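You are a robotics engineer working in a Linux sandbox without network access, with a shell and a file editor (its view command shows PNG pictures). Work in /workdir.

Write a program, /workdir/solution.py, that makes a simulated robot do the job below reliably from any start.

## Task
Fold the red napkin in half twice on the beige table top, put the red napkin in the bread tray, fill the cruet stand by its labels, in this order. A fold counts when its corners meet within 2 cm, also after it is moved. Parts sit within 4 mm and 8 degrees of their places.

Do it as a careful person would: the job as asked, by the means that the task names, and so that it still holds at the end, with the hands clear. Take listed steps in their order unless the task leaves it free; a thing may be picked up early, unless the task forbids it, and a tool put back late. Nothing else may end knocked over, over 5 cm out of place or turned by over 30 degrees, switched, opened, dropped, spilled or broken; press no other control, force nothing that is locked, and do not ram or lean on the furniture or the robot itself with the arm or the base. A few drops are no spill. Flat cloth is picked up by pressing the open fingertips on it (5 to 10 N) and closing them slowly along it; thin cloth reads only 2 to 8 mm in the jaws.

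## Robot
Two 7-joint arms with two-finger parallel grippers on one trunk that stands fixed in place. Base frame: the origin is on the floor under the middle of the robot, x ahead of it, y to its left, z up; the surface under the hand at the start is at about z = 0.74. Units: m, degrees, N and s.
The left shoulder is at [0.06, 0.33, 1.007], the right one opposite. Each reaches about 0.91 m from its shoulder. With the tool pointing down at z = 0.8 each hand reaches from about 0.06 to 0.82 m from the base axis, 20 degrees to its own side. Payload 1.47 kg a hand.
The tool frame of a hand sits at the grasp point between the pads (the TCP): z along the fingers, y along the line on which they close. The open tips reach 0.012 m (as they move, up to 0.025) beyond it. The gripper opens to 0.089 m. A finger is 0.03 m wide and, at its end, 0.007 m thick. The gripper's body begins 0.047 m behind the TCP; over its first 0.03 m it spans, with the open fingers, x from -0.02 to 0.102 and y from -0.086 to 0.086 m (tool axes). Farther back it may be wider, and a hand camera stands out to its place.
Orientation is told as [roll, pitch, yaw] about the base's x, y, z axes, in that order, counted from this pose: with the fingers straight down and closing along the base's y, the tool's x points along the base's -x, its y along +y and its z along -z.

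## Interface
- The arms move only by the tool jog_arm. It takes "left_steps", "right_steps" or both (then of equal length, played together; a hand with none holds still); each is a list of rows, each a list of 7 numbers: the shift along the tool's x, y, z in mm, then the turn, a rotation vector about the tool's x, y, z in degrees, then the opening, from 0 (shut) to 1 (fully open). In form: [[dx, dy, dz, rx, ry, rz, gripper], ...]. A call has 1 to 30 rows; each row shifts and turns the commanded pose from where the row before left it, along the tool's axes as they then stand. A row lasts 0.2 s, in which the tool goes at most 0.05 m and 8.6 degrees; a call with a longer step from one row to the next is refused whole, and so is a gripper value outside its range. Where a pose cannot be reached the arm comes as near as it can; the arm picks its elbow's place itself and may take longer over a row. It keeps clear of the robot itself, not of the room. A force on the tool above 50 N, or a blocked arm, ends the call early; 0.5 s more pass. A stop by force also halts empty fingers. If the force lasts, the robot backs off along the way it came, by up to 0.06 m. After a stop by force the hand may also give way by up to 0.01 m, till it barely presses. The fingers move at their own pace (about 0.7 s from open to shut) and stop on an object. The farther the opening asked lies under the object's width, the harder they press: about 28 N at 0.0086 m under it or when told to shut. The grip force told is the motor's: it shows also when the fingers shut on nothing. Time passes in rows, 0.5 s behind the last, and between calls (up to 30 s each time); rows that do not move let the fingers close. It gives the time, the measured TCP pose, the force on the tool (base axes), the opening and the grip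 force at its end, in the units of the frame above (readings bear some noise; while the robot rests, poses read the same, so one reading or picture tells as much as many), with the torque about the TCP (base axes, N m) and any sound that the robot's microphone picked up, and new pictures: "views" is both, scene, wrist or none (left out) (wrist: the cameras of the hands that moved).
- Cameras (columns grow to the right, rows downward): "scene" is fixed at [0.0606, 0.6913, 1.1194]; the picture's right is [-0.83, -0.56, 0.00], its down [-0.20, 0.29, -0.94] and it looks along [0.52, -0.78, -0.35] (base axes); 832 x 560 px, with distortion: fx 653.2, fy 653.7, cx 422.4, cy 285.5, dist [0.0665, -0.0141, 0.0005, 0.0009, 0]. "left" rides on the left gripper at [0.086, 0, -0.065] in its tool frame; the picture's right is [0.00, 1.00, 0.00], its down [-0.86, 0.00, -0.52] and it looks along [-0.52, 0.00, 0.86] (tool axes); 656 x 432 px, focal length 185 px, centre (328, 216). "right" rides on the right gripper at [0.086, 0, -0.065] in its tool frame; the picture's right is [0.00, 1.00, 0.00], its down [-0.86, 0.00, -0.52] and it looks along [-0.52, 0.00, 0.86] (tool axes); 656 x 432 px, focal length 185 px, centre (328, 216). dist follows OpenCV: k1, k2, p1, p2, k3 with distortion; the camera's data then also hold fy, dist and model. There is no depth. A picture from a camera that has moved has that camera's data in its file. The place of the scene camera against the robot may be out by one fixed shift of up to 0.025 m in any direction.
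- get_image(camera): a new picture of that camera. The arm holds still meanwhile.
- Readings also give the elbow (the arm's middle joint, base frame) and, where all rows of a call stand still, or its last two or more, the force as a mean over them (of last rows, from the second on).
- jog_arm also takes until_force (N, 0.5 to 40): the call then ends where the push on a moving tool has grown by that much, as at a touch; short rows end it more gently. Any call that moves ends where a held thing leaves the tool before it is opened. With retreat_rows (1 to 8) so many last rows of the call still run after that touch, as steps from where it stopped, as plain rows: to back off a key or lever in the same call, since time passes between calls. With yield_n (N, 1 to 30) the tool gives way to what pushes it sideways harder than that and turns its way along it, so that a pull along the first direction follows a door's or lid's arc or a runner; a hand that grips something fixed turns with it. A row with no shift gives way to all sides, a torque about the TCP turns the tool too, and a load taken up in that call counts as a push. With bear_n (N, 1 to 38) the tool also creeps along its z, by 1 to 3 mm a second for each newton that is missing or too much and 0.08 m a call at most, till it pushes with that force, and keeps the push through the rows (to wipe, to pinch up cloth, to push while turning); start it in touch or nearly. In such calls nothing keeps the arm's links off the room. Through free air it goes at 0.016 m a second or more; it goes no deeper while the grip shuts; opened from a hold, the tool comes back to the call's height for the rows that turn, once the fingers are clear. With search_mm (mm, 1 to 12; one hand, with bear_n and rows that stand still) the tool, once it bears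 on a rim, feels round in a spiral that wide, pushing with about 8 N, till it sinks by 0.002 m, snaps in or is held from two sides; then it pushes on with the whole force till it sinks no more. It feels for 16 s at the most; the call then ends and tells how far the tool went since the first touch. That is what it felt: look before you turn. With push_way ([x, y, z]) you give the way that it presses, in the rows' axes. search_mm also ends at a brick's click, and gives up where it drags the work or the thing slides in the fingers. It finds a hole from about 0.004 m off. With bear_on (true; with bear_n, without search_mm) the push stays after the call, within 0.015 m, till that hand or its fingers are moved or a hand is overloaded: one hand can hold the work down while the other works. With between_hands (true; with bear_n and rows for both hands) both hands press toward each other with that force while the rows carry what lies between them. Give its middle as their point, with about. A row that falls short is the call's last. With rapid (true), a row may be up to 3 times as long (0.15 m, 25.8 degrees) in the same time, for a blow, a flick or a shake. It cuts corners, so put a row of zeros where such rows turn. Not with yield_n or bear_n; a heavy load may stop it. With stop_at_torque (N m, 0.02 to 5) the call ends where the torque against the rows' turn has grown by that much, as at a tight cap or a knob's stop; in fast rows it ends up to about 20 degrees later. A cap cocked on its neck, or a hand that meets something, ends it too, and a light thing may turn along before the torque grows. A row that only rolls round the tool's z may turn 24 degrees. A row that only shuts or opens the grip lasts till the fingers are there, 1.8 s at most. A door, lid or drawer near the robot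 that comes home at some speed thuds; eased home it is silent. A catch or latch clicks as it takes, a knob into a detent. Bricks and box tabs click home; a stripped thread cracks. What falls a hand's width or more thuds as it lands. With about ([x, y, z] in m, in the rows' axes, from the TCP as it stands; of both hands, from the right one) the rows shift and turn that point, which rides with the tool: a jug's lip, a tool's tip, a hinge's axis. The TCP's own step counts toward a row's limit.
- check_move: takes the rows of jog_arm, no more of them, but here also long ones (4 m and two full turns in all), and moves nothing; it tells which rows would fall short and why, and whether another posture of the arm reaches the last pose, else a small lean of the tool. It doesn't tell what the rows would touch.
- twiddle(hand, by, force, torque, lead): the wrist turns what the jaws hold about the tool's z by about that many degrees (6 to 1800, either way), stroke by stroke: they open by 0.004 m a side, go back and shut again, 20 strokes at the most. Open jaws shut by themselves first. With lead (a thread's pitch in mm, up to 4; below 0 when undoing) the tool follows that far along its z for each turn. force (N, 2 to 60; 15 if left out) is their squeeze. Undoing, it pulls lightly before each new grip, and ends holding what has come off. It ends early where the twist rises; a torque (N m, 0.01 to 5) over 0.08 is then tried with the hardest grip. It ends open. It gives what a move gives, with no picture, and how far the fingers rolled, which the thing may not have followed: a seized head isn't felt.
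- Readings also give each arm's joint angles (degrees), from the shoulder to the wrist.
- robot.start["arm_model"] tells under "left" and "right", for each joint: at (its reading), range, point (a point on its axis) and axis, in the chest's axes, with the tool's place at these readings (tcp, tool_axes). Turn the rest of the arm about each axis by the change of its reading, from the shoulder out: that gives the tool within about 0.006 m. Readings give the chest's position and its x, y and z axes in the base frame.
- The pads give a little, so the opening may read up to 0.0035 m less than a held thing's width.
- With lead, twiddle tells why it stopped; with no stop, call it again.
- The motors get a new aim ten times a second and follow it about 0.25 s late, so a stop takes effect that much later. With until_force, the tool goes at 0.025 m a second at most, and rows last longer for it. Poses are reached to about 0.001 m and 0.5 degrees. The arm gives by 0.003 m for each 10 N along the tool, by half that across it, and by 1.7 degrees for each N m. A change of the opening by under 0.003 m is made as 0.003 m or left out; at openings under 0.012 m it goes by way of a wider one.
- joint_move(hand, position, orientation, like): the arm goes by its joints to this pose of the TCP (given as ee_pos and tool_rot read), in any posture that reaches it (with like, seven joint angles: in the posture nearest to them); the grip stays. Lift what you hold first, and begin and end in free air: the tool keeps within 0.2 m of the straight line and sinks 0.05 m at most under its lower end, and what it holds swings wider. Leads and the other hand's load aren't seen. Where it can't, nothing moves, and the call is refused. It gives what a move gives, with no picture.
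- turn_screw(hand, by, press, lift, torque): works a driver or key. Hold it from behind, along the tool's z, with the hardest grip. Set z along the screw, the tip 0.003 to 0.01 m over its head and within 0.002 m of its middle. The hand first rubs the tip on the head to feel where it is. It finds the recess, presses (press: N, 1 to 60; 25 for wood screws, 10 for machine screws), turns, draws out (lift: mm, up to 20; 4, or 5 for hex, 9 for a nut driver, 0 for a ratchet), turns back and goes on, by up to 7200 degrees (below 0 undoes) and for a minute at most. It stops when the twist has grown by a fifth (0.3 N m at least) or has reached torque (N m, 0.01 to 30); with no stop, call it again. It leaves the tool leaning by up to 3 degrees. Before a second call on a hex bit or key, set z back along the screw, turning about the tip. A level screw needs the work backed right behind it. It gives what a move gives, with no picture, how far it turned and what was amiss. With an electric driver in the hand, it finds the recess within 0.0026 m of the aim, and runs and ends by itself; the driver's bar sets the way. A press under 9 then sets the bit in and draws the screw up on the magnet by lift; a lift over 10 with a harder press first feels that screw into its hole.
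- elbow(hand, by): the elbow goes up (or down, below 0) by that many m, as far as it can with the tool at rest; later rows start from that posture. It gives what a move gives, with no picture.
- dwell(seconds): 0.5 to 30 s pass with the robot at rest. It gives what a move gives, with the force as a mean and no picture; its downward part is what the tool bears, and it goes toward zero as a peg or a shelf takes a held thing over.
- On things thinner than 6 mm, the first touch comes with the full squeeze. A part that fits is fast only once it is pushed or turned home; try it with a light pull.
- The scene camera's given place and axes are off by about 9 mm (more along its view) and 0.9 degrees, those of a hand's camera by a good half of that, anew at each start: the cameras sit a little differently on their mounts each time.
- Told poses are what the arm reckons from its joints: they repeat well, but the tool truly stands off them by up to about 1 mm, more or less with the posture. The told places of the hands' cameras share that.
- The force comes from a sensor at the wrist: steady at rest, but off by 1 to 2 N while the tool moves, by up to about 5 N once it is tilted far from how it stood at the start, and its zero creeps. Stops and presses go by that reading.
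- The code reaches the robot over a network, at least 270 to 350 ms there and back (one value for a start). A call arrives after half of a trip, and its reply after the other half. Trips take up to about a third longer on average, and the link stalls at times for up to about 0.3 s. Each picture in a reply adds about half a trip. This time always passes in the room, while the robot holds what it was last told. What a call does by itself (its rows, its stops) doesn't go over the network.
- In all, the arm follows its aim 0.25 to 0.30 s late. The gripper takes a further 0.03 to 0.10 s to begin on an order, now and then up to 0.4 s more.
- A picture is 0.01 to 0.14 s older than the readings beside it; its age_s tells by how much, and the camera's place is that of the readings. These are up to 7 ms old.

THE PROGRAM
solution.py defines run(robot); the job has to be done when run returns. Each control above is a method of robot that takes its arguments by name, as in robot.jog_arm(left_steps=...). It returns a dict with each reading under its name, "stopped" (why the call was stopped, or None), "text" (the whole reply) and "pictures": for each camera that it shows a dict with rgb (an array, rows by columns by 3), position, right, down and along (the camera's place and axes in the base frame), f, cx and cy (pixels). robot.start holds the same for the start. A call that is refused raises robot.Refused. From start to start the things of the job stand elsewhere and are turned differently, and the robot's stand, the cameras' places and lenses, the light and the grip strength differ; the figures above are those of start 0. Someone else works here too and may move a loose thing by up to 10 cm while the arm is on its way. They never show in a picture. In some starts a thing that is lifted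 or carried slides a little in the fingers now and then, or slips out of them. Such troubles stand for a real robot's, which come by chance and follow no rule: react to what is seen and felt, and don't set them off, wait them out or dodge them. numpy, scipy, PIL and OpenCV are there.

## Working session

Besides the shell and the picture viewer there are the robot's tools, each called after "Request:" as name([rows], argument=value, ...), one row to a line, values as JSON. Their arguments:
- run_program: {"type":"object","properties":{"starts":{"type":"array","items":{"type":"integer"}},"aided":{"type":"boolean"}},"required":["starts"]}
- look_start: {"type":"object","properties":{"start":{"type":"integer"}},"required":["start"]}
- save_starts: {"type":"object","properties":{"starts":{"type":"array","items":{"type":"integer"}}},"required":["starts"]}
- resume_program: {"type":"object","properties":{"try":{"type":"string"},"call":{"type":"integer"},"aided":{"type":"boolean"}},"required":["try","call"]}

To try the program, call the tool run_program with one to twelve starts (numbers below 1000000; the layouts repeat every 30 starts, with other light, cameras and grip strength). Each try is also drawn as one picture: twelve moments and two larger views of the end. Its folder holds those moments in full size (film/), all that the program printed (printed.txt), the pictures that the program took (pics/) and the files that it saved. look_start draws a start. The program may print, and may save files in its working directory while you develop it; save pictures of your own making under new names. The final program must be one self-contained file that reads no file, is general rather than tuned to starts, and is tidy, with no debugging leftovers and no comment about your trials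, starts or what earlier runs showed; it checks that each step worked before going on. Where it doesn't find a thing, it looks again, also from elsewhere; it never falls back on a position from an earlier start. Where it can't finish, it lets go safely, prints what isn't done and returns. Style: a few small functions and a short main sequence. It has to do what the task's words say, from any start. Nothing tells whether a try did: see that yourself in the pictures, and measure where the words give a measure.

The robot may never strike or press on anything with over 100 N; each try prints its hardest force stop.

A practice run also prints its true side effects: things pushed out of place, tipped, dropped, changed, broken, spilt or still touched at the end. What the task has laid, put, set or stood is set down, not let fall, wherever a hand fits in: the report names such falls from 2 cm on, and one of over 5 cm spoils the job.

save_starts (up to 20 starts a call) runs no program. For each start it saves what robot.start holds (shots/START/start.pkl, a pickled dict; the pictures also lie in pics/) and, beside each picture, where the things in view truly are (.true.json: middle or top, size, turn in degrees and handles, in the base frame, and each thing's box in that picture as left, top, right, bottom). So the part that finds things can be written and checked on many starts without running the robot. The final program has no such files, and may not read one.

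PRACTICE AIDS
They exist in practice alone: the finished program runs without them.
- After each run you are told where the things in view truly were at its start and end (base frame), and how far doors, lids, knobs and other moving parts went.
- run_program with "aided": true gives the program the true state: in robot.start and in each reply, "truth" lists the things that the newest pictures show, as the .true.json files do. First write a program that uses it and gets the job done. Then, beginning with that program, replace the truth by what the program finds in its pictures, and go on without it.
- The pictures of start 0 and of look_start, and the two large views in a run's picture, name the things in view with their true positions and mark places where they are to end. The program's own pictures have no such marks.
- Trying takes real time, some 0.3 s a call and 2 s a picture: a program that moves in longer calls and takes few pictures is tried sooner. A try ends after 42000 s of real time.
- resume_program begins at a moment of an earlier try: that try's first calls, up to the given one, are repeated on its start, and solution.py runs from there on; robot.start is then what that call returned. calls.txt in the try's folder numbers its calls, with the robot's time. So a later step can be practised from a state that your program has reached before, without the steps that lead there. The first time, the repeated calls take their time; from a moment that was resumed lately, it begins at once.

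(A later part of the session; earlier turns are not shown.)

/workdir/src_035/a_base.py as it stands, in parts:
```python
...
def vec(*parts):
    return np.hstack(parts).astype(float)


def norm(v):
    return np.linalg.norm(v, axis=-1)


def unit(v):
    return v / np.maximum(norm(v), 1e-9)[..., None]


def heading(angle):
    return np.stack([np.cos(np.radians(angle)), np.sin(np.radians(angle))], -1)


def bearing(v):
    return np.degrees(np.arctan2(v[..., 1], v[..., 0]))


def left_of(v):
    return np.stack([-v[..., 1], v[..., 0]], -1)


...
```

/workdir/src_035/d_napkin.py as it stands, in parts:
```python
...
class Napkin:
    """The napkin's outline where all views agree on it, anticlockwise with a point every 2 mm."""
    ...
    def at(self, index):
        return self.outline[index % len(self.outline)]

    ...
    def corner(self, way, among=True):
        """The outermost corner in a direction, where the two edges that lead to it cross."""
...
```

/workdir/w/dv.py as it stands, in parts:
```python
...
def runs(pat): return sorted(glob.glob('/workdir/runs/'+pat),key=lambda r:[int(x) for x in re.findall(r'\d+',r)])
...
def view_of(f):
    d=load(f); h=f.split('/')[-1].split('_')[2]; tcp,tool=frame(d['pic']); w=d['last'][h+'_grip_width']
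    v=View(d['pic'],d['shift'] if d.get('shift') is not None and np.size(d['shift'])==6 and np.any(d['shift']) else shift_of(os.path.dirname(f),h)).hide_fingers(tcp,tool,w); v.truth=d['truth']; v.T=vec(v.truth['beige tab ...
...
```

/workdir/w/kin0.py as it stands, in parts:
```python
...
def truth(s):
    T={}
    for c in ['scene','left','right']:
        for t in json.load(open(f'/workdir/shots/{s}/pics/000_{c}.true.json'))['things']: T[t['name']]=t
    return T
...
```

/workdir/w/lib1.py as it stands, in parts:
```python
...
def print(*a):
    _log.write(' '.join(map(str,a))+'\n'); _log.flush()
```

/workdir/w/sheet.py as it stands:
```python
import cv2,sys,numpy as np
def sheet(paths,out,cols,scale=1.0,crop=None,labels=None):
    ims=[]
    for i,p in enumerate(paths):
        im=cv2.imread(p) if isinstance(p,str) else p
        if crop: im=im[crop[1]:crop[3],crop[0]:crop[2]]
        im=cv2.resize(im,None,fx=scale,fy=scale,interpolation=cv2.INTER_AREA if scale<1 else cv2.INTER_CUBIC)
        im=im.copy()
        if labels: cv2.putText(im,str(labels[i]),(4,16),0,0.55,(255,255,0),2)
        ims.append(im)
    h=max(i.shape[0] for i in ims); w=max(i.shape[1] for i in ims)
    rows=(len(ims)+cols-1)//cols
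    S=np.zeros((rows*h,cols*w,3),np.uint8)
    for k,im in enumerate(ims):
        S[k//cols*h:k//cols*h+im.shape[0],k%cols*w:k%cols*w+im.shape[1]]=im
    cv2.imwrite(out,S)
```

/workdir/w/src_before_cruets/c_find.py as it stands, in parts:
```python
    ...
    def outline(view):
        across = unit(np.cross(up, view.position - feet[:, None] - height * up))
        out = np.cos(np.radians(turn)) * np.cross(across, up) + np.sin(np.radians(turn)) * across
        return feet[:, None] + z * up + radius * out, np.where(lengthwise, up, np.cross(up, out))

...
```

```bash
cd /workdir; cat > w/k3.py <<'E'
exec(open('w/dv.py').read())
from multiprocessing import Pool
def rect(n,i,out,r):
    P=n.at(i+np.arange(-r,r+1)); best=None
    for d in np.arange(-12,13,2):
        W=heading(bearing(out)+d+vec(-45,45)); x=(P@W.T).max(0)@W; gap=((x-P)@W.T).min(1)
        if best is None or gap.mean()<best[0]: best=(gap.mean(),x,gap)
    return best[1],norm(P-best[1]).min(),best[0]
def one(d):
    fs=sorted(glob.glob(d+'/shot_*_half.pkl')); out=[]
    for a,b in zip(fs[::2],fs[1::2]):
        V=[view_of(a),view_of(b)]; u=V[0].tcp[:2]-V[1].tcp[:2]
        if norm(u)<.2: continue
        c=np.array(V[1].truth['red napkin']['own_corners']); B=c[np.argsort(c[:,2])[:2]]; m=(V[0].tcp[:2]+V[1].tcp[:2])/2
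        way=left_of(unit(u)); way*=np.sign((B.mean(0)[:2]-m)@way); row=[]; pts=[]
        for v in V:
            n=Napkin([v],m); s=unit(v.tcp[:2]-m); i=np.where((n.outline-m)@way>.045,n.outline@(way+s),-9).argmax()
            x,ms,g=rect(n,i,way+s,22); t=B[(B[:,:2]@s).argmax()]; old=n.corner(way+s,(n.outline-m)@way>.045)
            row+=[ms,g,(t[:2]-x)@s,(t[:2]-x)@way,(t[:2]-old)@s,(t[:2]-old)@way,(x-m)@way]; pts.append(x)
        out.append((V[0].name[:7],1000*vec(row,norm(pts[0]-pts[1]),norm(B[0]-B[1]))))
    return out
for o in Pool(2).map(one,runs('035_*')):
    for n,r in o: print(n,'L miss %2d fill %.1f err %3d,%3d old %3d,%3d at %d | R miss %2d fill %.1f err %3d,%3d old %3d,%3d at %d | span %d true %d'%tuple(r))
E
python3 w/k3.py
```

```text
750_274 L miss  2 fill 0.6 err   0,  1 old   0,  3 at 116 | R miss  2 fill 0.7 err   0,  2 old   0,  3 at 105 | span 328 true 328
750_460 L miss  6 fill 1.5 err   3, -1 old   3,  5 at 114 | R miss  4 fill 1.1 err   0, -1 old  -2, -2 at 113 | span 325 true 328
750_664 L miss  5 fill 2.3 err   1,  0 old   2,  5 at 128 | R miss 12 fill 3.0 err -33,-38 old -23,-30 at 84 | span 335 true 311
750_670 L miss  6 fill 2.2 err   1,  0 old   2,  5 at 131 | R miss 15 fill 3.9 err -38,-41 old -23,-34 at 86 | span 334 true 306
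750_713 L miss  3 fill 0.8 err   1,  4 old   1,  5 at 118 | R miss  1 fill 2.3 err   0, -1 old   3, -2 at 109 | span 333 true 335
751_112 L miss  3 fill 0.8 err   0, -2 old   1,  0 at 133 | R miss  4 fill 0.9 err  -3,  2 old  -2,  2 at 110 | span 341 true 337
751_211 L miss  6 fill 1.3 err   0, -4 old   1,  0 at 138 | R miss  5 fill 1.4 err  -9,  3 old  -1,  4 at 124 | span 338 true 330
751_332 L miss  2 fill 0.9 err   0,  3 old   0,  3 at 134 | R miss  2 fill 0.8 err  -2, -3 old   0, -1 at 142 | span 337 true 334
751_480 L miss  2 fill 1.2 err   1, -2 old   1, -3 at 139 | R miss  4 fill 2.9 err   0, -6 old   2, -2 at 144 | span 326 true 327
751_589 L miss  3 fill 0.6 err   0, -2 old   0, -2 at 143 | R miss  3 fill 1.0 err  -2, -2 old  -2,  0 at 145 | span 327 true 324
751_670 L miss  5 fill 2.3 err   2,-10 old   9, -9 at 125 | R miss  6 fill 1.2 err  -6,  0 old  -1,  0 at 130 | span 323 true 319
752_104 L miss  2 fill 0.6 err   2,  0 old   3,  0 at 134 | R miss  1 fill 1.5 err  -2, -8 old  -1, -8 at 145 | span 329 true 329
752_360 L miss  2 fill 1.0 err   2, -1 old   2, -3 at 131 | R miss  5 fill 1.3 err   0, -1 old   0, -1 at 131 | span 323 true 326
752_504 L miss 11 fill 1.3 err  -7,-14 old  -6, -7 at 135 | R miss  1 fill 1.4 err   0, -2 old   0, -3 at 138 | span 324 true 317
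752_667 L miss  5 fill 1.6 err   8, -5 old   6, -3 at 140 | R miss  3 fill 1.5 err   1, -4 old   2, -6 at 129 | span 308 true 318
752_734 L miss  4 fill 0.7 err   0,  0 old   0,  0 at 133 | R miss  2 fill 1.9 err  -3, -1 old  -3,  3 at 131 | span 329 true 327
754_066 L miss  7 fill 1.6 err   0, -7 old   0,  0 at 142 | R miss  3 fill 1.1 err   1,  0 old   4,  0 at 130 | span 329 true 330
754_241 L miss  6 fill 1.3 err   0, -7 old   0,  0 at 125 | R miss  4 fill 1.3 err   0, -1 old   0,  3 at 157 | span 330 true 330
754_247 L miss  6 fill 1.2 err   0, -8 old   0, -1 at 128 | R miss  4 fill 1.2 err   0, -2 old   0,  3 at 162 | span 329 true 330
754_355 L miss  5 fill 1.0 err   1, -5 old   1,  0 at 124 | R miss  1 fill 0.8 err  -5,  1 old  -3,  1 at 121 | span 337 true 333
754_578 L miss  1 fill 1.1 err   2, -3 old   0, -2 at 135 | R miss  2 fill 2.0 err  -5,  1 old  -3, -1 at 127 | span 328 true 325
754_793 L miss  3 fill 0.9 err   0, -1 old   1, -3 at 106 | R miss 11 fill 1.8 err -15,-17 old -14,-12 at 132 | span 332 true 316
759_242 L miss  8 fill 1.7 err  -2,-13 old   1,-13 at 132 | R miss  4 fill 1.1 err   0, -1 old   1, -1 at 132 | span 327 true 324
759_471 L miss 12 fill 2.5 err   2,-13 old   0,  5 at 155 | R miss  5 fill 1.9 err   2, -9 old   6, -7 at 165 | span 314 true 319
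759_477 L miss 12 fill 2.5 err   3,-13 old   0,  5 at 157 | R miss  5 fill 2.0 err   2,-10 old   6, -8 at 167 | span 314 true 320
759_516 L miss  1 fill 0.8 err  -1,  1 old  -1,  2 at 134 | R miss  1 fill 0.9 err  -1, -2 old   0, -1 at 142 | span 335 true 332
759_676 L miss  3 fill 0.9 err   0, -2 old   0, -2 at 115 | R miss  6 fill 1.8 err -12,-15 old -12,-16 at 130 | span 335 true 322
759_763 L miss  5 fill 1.1 err   3,-11 old   4, -7 at 144 | R miss  8 fill 2.2 err  -9,-20 old  -1,-17 at 149 | span 318 true 311
759_850 L miss  5 fill 1.4 err  -1, -6 old  -1, -7 at 127 | R miss  5 fill 1.4 err  -1, -2 old  -2,  4 at 131 | span 317 true 314
761_065 L miss  3 fill 1.8 err   1, -6 old   2, -7 at 143 | R miss 10 fill 2.1 err -11,  2 old   0,  2 at 131 | span 324 true 314
761_156 L miss  8 fill 1.5 err -11,  0 old  -4,  2 at 133 | R miss  1 fill 2.7 err  -4, -5 old  -4, -6 at 141 | span 341 true 325
761_272 L miss  6 fill 1.5 err  -4, -7 old  -4, -6 at 129 | R miss  0 fill 2.2 err  -5, -5 old  -4, -4 at 145 | span 330 true 321
761_401 L miss  2 fill 0.7 err   0,  0 old   0,  0 at 121 | R miss  4 fill 1.2 err  -6, -3 old   0, -3 at 129 | span 341 true 334
761_557 L miss  6 fill 1.4 err   1, -5 old   1,  2 at 135 | R miss  5 fill 1.4 err  -9,-11 old  -9,-10 at 140 | span 325 true 317
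761_848 L miss  4 fill 0.8 err  -2, -2 old  -1,  0 at 137 | R miss  4 fill 1.5 err   0, -3 old   0,  1 at 136 | span 330 true 328
762_119 L miss  7 fill 2.1 err  -6,  0 old   0,  0 at 137 | R miss  8 fill 1.3 err  -1, -5 old   0, -4 at 137 | span 334 true 326
762_207 L miss  2 fill 1.3 err   0, -1 old   0,  0 at 137 | R miss  7 fill 1.3 err   1, -2 old   0,  4 at 138 | span 326 true 327
763_086 L miss  2 fill 0.6 err   0,  2 old   0,  3 at 130 | R miss  7 fill 1.9 err  -3, -4 old   0,  3 at 135 | span 326 true 323
763_392 L miss  4 fill 0.8 err   0, -1 old   0,  1 at 134 | R miss 14 fill 3.8 err   1,-22 old  -1, -7 at 142 | span 324 true 325
763_510 L miss  6 fill 1.6 err  -7,  1 old  -4,  0 at 87 | R miss  2 fill 2.5 err   0, -2 old  -3, -3 at 132 | span 325 true 317
763_516 L miss  6 fill 1.7 err  -5,  0 old  -4,  0 at 89 | R miss  2 fill 2.3 err   0, -2 old  -1, -3 at 142 | span 324 true 318
763_533 L miss  6 fill 1.5 err  -5, -2 old  -3,  0 at 135 | R miss  2 fill 2.0 err   0, -1 old  -1, -1 at 141 | span 322 true 317
763_574 L miss  4 fill 1.3 err   0, -1 old  -2,  1 at 109 | R miss  2 fill 1.2 err   0, -2 old   0, -3 at 135 | span 326 true 325
763_580 L miss  4 fill 1.2 err  -1, -1 old  -3,  1 at 105 | R miss  2 fill 1.2 err   0, -2 old  -1, -3 at 138 | span 326 true 324
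763_615 L miss  4 fill 1.2 err  -1,  0 old  -3,  2 at 119 | R miss  2 fill 1.1 err   0, -1 old   0, -2 at 135 | span 325 true 323
763_799 L miss  4 fill 1.1 err  -2, -1 old   0, -1 at 135 | R miss  2 fill 1.2 err   3, -9 old   2, -7 at 145 | span 322 true 324
764_089 L miss  5 fill 4.0 err  -1, -6 old   0, -1 at 139 | R miss  5 fill 1.0 err  -4,  0 old   0,  0 at 139 | span 329 true 323
764_246 L miss  4 fill 1.1 err   0, -3 old   1,  1 at 141 | R miss  7 fill 1.5 err -13,-12 old  -9, -5 at 144 | span 328 true 314
764_472 L miss 15 fill 3.1 err -23,-50 old -22,-35 at 80 | R miss  3 fill 1.3 err   1, -1 old   2,  0 at 130 | span 320 true 311
764_478 L miss 17 fill 3.3 err -30,-51 old -30,-32 at 76 | R miss  2 fill 1.2 err   0,  0 old   2,  0 at 130 | span 322 true 306
764_563 L miss  2 fill 0.9 err   2, -6 old   1, -7 at 141 | R miss  0 fill 1.9 err  -1,  1 old   2,  2 at 127 | span 326 true 328
764_812 L miss  3 fill 1.5 err   2, -6 old   8, -2 at 134 | R miss  1 fill 1.2 err  -1,  2 old   0,  2 at 127 | span 328 true 329
765_087 L miss 10 fill 2.4 err -11,  3 old  -2,  3 at 120 | R miss  1 fill 1.0 err   0, -4 old   1, -2 at 142 | span 333 true 321
765_290 L miss  1 fill 1.7 err   0, -4 old  -1,  0 at 134 | R miss 11 fill 2.6 err   3,-11 old   3, -2 at 134 | span 326 true 329
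765_456 L miss  8 fill 1.8 err  -3, -6 old   2, -6 at 139 | R miss  8 fill 2.6 err -13,-10 old -10, -1 at 128 | span 328 true 312
765_634 L miss  6 fill 0.8 err  -6, -6 old  -5, -6 at 143 | R miss  1 fill 2.3 err   2, -7 old   0, -6 at 144 | span 327 true 323
772_115 L miss  3 fill 1.4 err  -1,  1 old  -1,  6 at 134 | R miss  4 fill 1.6 err  -5,-17 old   0,-16 at 152 | span 316 true 309
772_193 L miss  5 fill 1.1 err  -4, -2 old  -1, -1 at 131 | R miss  1 fill 0.7 err   1,  0 old   2,  0 at 120 | span 329 true 327
773_075 L miss  5 fill 2.4 err  -2,  0 old   0,  2 at 131 | R miss  6 fill 1.0 err  -3, -2 old  -3, -2 at 138 | span 329 true 323
773_198 L miss  2 fill 1.0 err   3, -1 old   2,  1 at 135 | R miss  4 fill 1.4 err  -9,-12 old -10,-10 at 129 | span 314 true 308
773_406 L miss  2 fill 1.0 err   2,  0 old   1, -1 at 103 | R miss  9 fill 1.9 err -16, -9 old -11, -1 at 100 | span 336 true 322
773_597 L miss  4 fill 0.7 err   3,  0 old   4,  1 at 136 | R miss  1 fill 1.6 err  -2, -3 old  -2, -2 at 144 | span 325 true 326
773_783 L miss 11 fill 2.3 err  -2,-15 old  -1, -5 at 144 | R miss  1 fill 2.2 err   3, -3 old   1, -4 at 143 | span 315 true 317
```

```bash
cd /workdir; for d in runs/035_*; do s=${d: -3}; grep -A1 "^targets" $d/log.txt | awk -v s=$s '/^targets/{ if ($7+0<0.2) {printf "%s span %s %s %s %s ", s,$7,$8,$9,$10; getline; print substr($0,12,150)} }'; done | cut -c1-200 | head -50; cat w/j2.py
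```

```text
750 span 0.161 [-0.004 -0.017]  [[0.493, 0.233, 0.836], [0.383, 0.185, 0.741], [0.365, 0.175, 0.744], [0.498, 0.222, 0.831]] top 0.853 mm [ 13  21 151 153 166 168]
750 span 0.16 [0.005 0.008]  [[0.493, 0.233, 0.828], [0.366, 0.156, 0.751], [0.366, 0.166, 0.745], [0.496, 0.227, 0.853]] top 0.853 mm [ 12  26 166 167 180 180]
752 span 0.139 [0.014 0.001]  [[0.445, 0.28, 0.853], [0.329, 0.219, 0.75], [0.314, 0.194, 0.741], [0.444, 0.283, 0.825]] top 0.853 mm [ 28  31 151 167 179 193]
752 span 0.14 [0.017 0.009]  [[0.445, 0.279, 0.853], [0.322, 0.213, 0.747], [0.31, 0.19, 0.741], [0.444, 0.281, 0.825]] top 0.853 mm [ 27  28 160 175 182 197]
752 span 0.146 [-0.006 0.006]  [[0.368, 0.091, 0.741], [0.4, 0.098, 0.75], [0.512, 0.138, 0.836], [0.513, 0.136, 0.827]] top 0.853 mm [  9  34 142 147 174 179]
752 span 0.16 [-0.001 0.014]  [[0.416, 0.093, 0.829], [0.517, 0.156, 0.743], [0.533, 0.16, 0.741], [0.398, 0.095, 0.814]] top 0.846 mm [ 17  24 147 151 161 167]
752 span 0.135 [0. 0.016]  [[0.411, 0.099, 0.817], [0.411, 0.103, 0.816], [0.533, 0.165, 0.746], [0.496, 0.146, 0.756]] top 0.858 mm [  4  43 113 115 154 156]
752 span 0.133 [0.018 0.021]  [[0.411, 0.098, 0.816], [0.411, 0.102, 0.815], [0.542, 0.157, 0.746], [0.509, 0.138, 0.752]] top 0.858 mm [  4  39 122 124 158 160]
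752 span 0.151 [0.003 0.01 ] [[0.305, 0.241, 0.744], [0.316, 0.252, 0.741], [0.449, 0.271, 0.831], [0.448, 0.272, 0.824]] top 0.852 mm [  7  16 157 162 167 171]
754 span 0.162 [-0.014 0.005]  [[0.375, 0.222, 0.741], [0.37, 0.204, 0.744], [0.492, 0.274, 0.838], [0.501, 0.254, 0.833]] top 0.851 mm [ 19  22 159 161 166 169]
754 span 0.142 [0.017 0.002]  [[0.364, 0.196, 0.749], [0.493, 0.276, 0.834], [0.494, 0.273, 0.841], [0.391, 0.207, 0.741]] top 0.851 mm [  8  30 154 158 174 177]
754 span 0.149 [0.01 0.026]  [[0.56, 0.133, 0.839], [0.559, 0.135, 0.83], [0.412, 0.083, 0.741], [0.438, 0.094, 0.741]] top 0.853 mm [  9  28 156 161 180 184]
754 span 0.146 [-0.004 0.009]  [[0.558, 0.138, 0.845], [0.459, 0.095, 0.749], [0.417, 0.08, 0.743], [0.551, 0.153, 0.841]] top 0.845 mm [ 17  45 142 144 181 183]
761 span 0.162 [-0.012 -0.003]  [[0.341, 0.179, 0.826], [0.38, 0.053, 0.742], [0.481, 0.215, 0.741], [0.459, 0.226, 0.741]] top 0.851 mm [ 25 153 156 168 190 191]
761 span 0.182 [-0.004 -0.027]  [[0.504, 0.173, 0.755], [0.353, 0.187, 0.742], [0.4, 0.053, 0.741], [0.5, 0.076, 0.827]] top 0.847 mm [121 134 142 152 159 203]
761 span 0.184 [-0.023 -0.044]  [[0.518, 0.178, 0.755], [0.369, 0.198, 0.742], [0.411, 0.07, 0.741], [0.504, 0.085, 0.828]] top 0.847 mm [119 128 135 151 153 196]
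761 span 0.144 [0.002 0.004]  [[0.512, 0.087, 0.828], [0.509, 0.092, 0.839], [0.395, 0.042, 0.753], [0.375, 0.04, 0.746]] top 0.861 mm [ 12  21 146 151 166 171]
761 span 0.146 [-0.009 0.003]  [[0.382, 0.028, 0.751], [0.411, 0.023, 0.741], [0.512, 0.086, 0.838], [0.507, 0.096, 0.827]] top 0.853 mm [ 16  31 148 154 161 167]
762 span 0.161 [-0.013 0.018]  [[0.414, 0.216, 0.748], [0.409, 0.195, 0.742], [0.542, 0.23, 0.828], [0.545, 0.225, 0.839]] top 0.848 mm [ 12  22 152 160 162 170]
762 span 0.159 [-0.011 0.018]  [[0.413, 0.213, 0.748], [0.407, 0.194, 0.742], [0.542, 0.23, 0.827], [0.545, 0.224, 0.839]] top 0.848 mm [ 14  21 152 161 164 171]
762 span 0.159 [-0.011 -0.004]  [[0.427, 0.177, 0.749], [0.422, 0.158, 0.741], [0.535, 0.224, 0.818], [0.544, 0.228, 0.841]] top 0.845 mm [ 21  25 137 152 157 173]
764 span 0.148 [-0.009 0.002]  [[0.358, 0.054, 0.741], [0.381, 0.049, 0.742], [0.497, 0.097, 0.837], [0.496, 0.1, 0.831]] top 0.854 mm [  7  24 154 157 171 174]
764 span 0.143 [-0.008 0.012]  [[0.485, 0.122, 0.835], [0.491, 0.111, 0.843], [0.353, 0.046, 0.741], [0.374, 0.045, 0.743]] top 0.856 mm [ 15  21 163 167 179 184]
764 span 0.169 [-0.005 -0.012]  [[0.491, 0.109, 0.842], [0.486, 0.119, 0.836], [0.37, 0.062, 0.742], [0.34, 0.078, 0.741]] top 0.855 mm [ 13  34 160 164 179 184]
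764 span 0.164 [ 0.006 -0.005] [[0.514, 0.101, 0.741], [0.382, 0.062, 0.849], [0.394, 0.047, 0.814], [0.515, 0.113, 0.754]] top 0.851 mm [ 18  40 150 150 171 175]
765 span 0.126 [0.003 0.016]  [[0.408, 0.145, 0.741], [0.47, 0.123, 0.741], [0.565, 0.174, 0.838], [0.56, 0.185, 0.828]] top 0.853 mm [ 16  66 140 145 180 187]
765 span 0.167 [ 0.002 -0.013] [[0.407, 0.153, 0.741], [0.448, 0.126, 0.741], [0.565, 0.174, 0.838], [0.56, 0.185, 0.828]] top 0.853 mm [ 16  49 154 159 179 187]
765 span 0.151 [ 0.016 -0.003] [[0.496, 0.319, 0.843], [0.399, 0.249, 0.741], [0.374, 0.245, 0.755], [0.497, 0.32, 0.837]] top 0.854 mm [  6  29 154 157 166 168]
765 span 0.146 [-0.014 -0.015]  [[0.478, 0.106, 0.741], [0.46, 0.111, 0.741], [0.563, 0.183, 0.827], [0.557, 0.196, 0.842]] top 0.854 mm [ 19  21 143 152 157 164]
772 span 0.194 [-0.031 0. ] [[0.434, 0.222, 0.747], [0.6, 0.241, 0.753], [0.541, 0.361, 0.829], [0.444, 0.326, 0.744]] top 0.853 mm [105 134 154 167 178 194]
773 span 0.147 [0.003 0.016]  [[0.358, 0.08, 0.741], [0.387, 0.076, 0.741], [0.511, 0.13, 0.837], [0.507, 0.138, 0.828]] top 0.854 mm [ 13  29 161 166 182 187]
773 span 0.157 [-0.012 -0.014]  [[0.407, 0.063, 0.747], [0.421, 0.065, 0.744], [0.509, 0.135, 0.829], [0.501, 0.152, 0.827]] top 0.853 mm [ 14  19 141 144 149 152]
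773 span 0.135 [-0.006 -0.028]  [[0.339, 0.18, 0.744], [0.36, 0.21, 0.743], [0.449, 0.262, 0.827], [0.442, 0.248, 0.824]] top 0.855 mm [ 16  37 121 133 147 160]
773 span 0.132 [-0.005 -0.032]  [[0.341, 0.173, 0.745], [0.365, 0.207, 0.743], [0.451, 0.262, 0.829], [0.443, 0.249, 0.825]] top 0.853 mm [ 16  42 121 133 150 165]
773 span 0.146 [0.011 0.002]  [[0.478, 0.281, 0.742], [0.333, 0.23, 0.829], [0.334, 0.228, 0.839], [0.448, 0.287, 0.741]] top 0.852 mm [ 10  31 156 161 177 182]
773 span 0.153 [-0.003 -0.023]  [[0.398, 0.076, 0.741], [0.377, 0.092, 0.741], [0.505, 0.141, 0.838], [0.507, 0.137, 0.837]] top 0.852 mm [  5  26 158 158 168 168]
import sys,glob,re,numpy as np
def cs(l): return np.array(eval(l[l.index('[['):l.index(']]')+2]))*1000
run=sys.argv[1]; u=-np.array([np.cos(np.radians(25)),np.sin(np.radians(25)),0]); 
for d in sorted(glob.glob(f'runs/{run}_*')):
    if int(d[-3:])%100%4==3 or d[-3:]=='764': continue
    L=open(d+'/log.txt').read().split('\n'); on=False
    for l in L:
        if l.startswith('LAB'): lab=eval(l[4:]) if not on else lab
        if l.startswith('F2 start'): on=True; st={}
        if on and l.startswith('  NAP'):
            tag=l.split()[1]; tag='flat' if tag.startswith('[') else tag
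            st[tag]=cs(l)[lab]
        if on and l.startswith('ST seen'):
            on=False
            v=np.array([-u[1],u[0],0]); c=st['flat']; v*=np.sign((c.mean(0)-0)@v*0+1)
            f=lambda t,i,j:'%4d,%3d'%((st[t][i]-st[t][j])@u,(st[t][i]-st[t][j])@v)
            h=st['hang']; 
            print(d[-3:],'far T-B flat',f('flat',0,1),'hang z %3d %3d %s'%(h[0,2]-740,h[1,2]-740,f('hang',0,1)),'half',f('half',0,1),'z%2d%3d'%(st['half'][0,2]-740,st['half'][1,2]-740),'| near T-B flat',f('flat',3,2),'swept',f('swept',3,2),'z%3d%3d'%(st['swept'][3,2]-740,st['swept'][2,2]-740),'laid',f('laid',3,2),'z%3d%3d'%(st['laid'][3,2]-740,st['laid'][2,2]-740),'rel',f('unironed',3,2))
        if l.startswith('F1'): on=False
```

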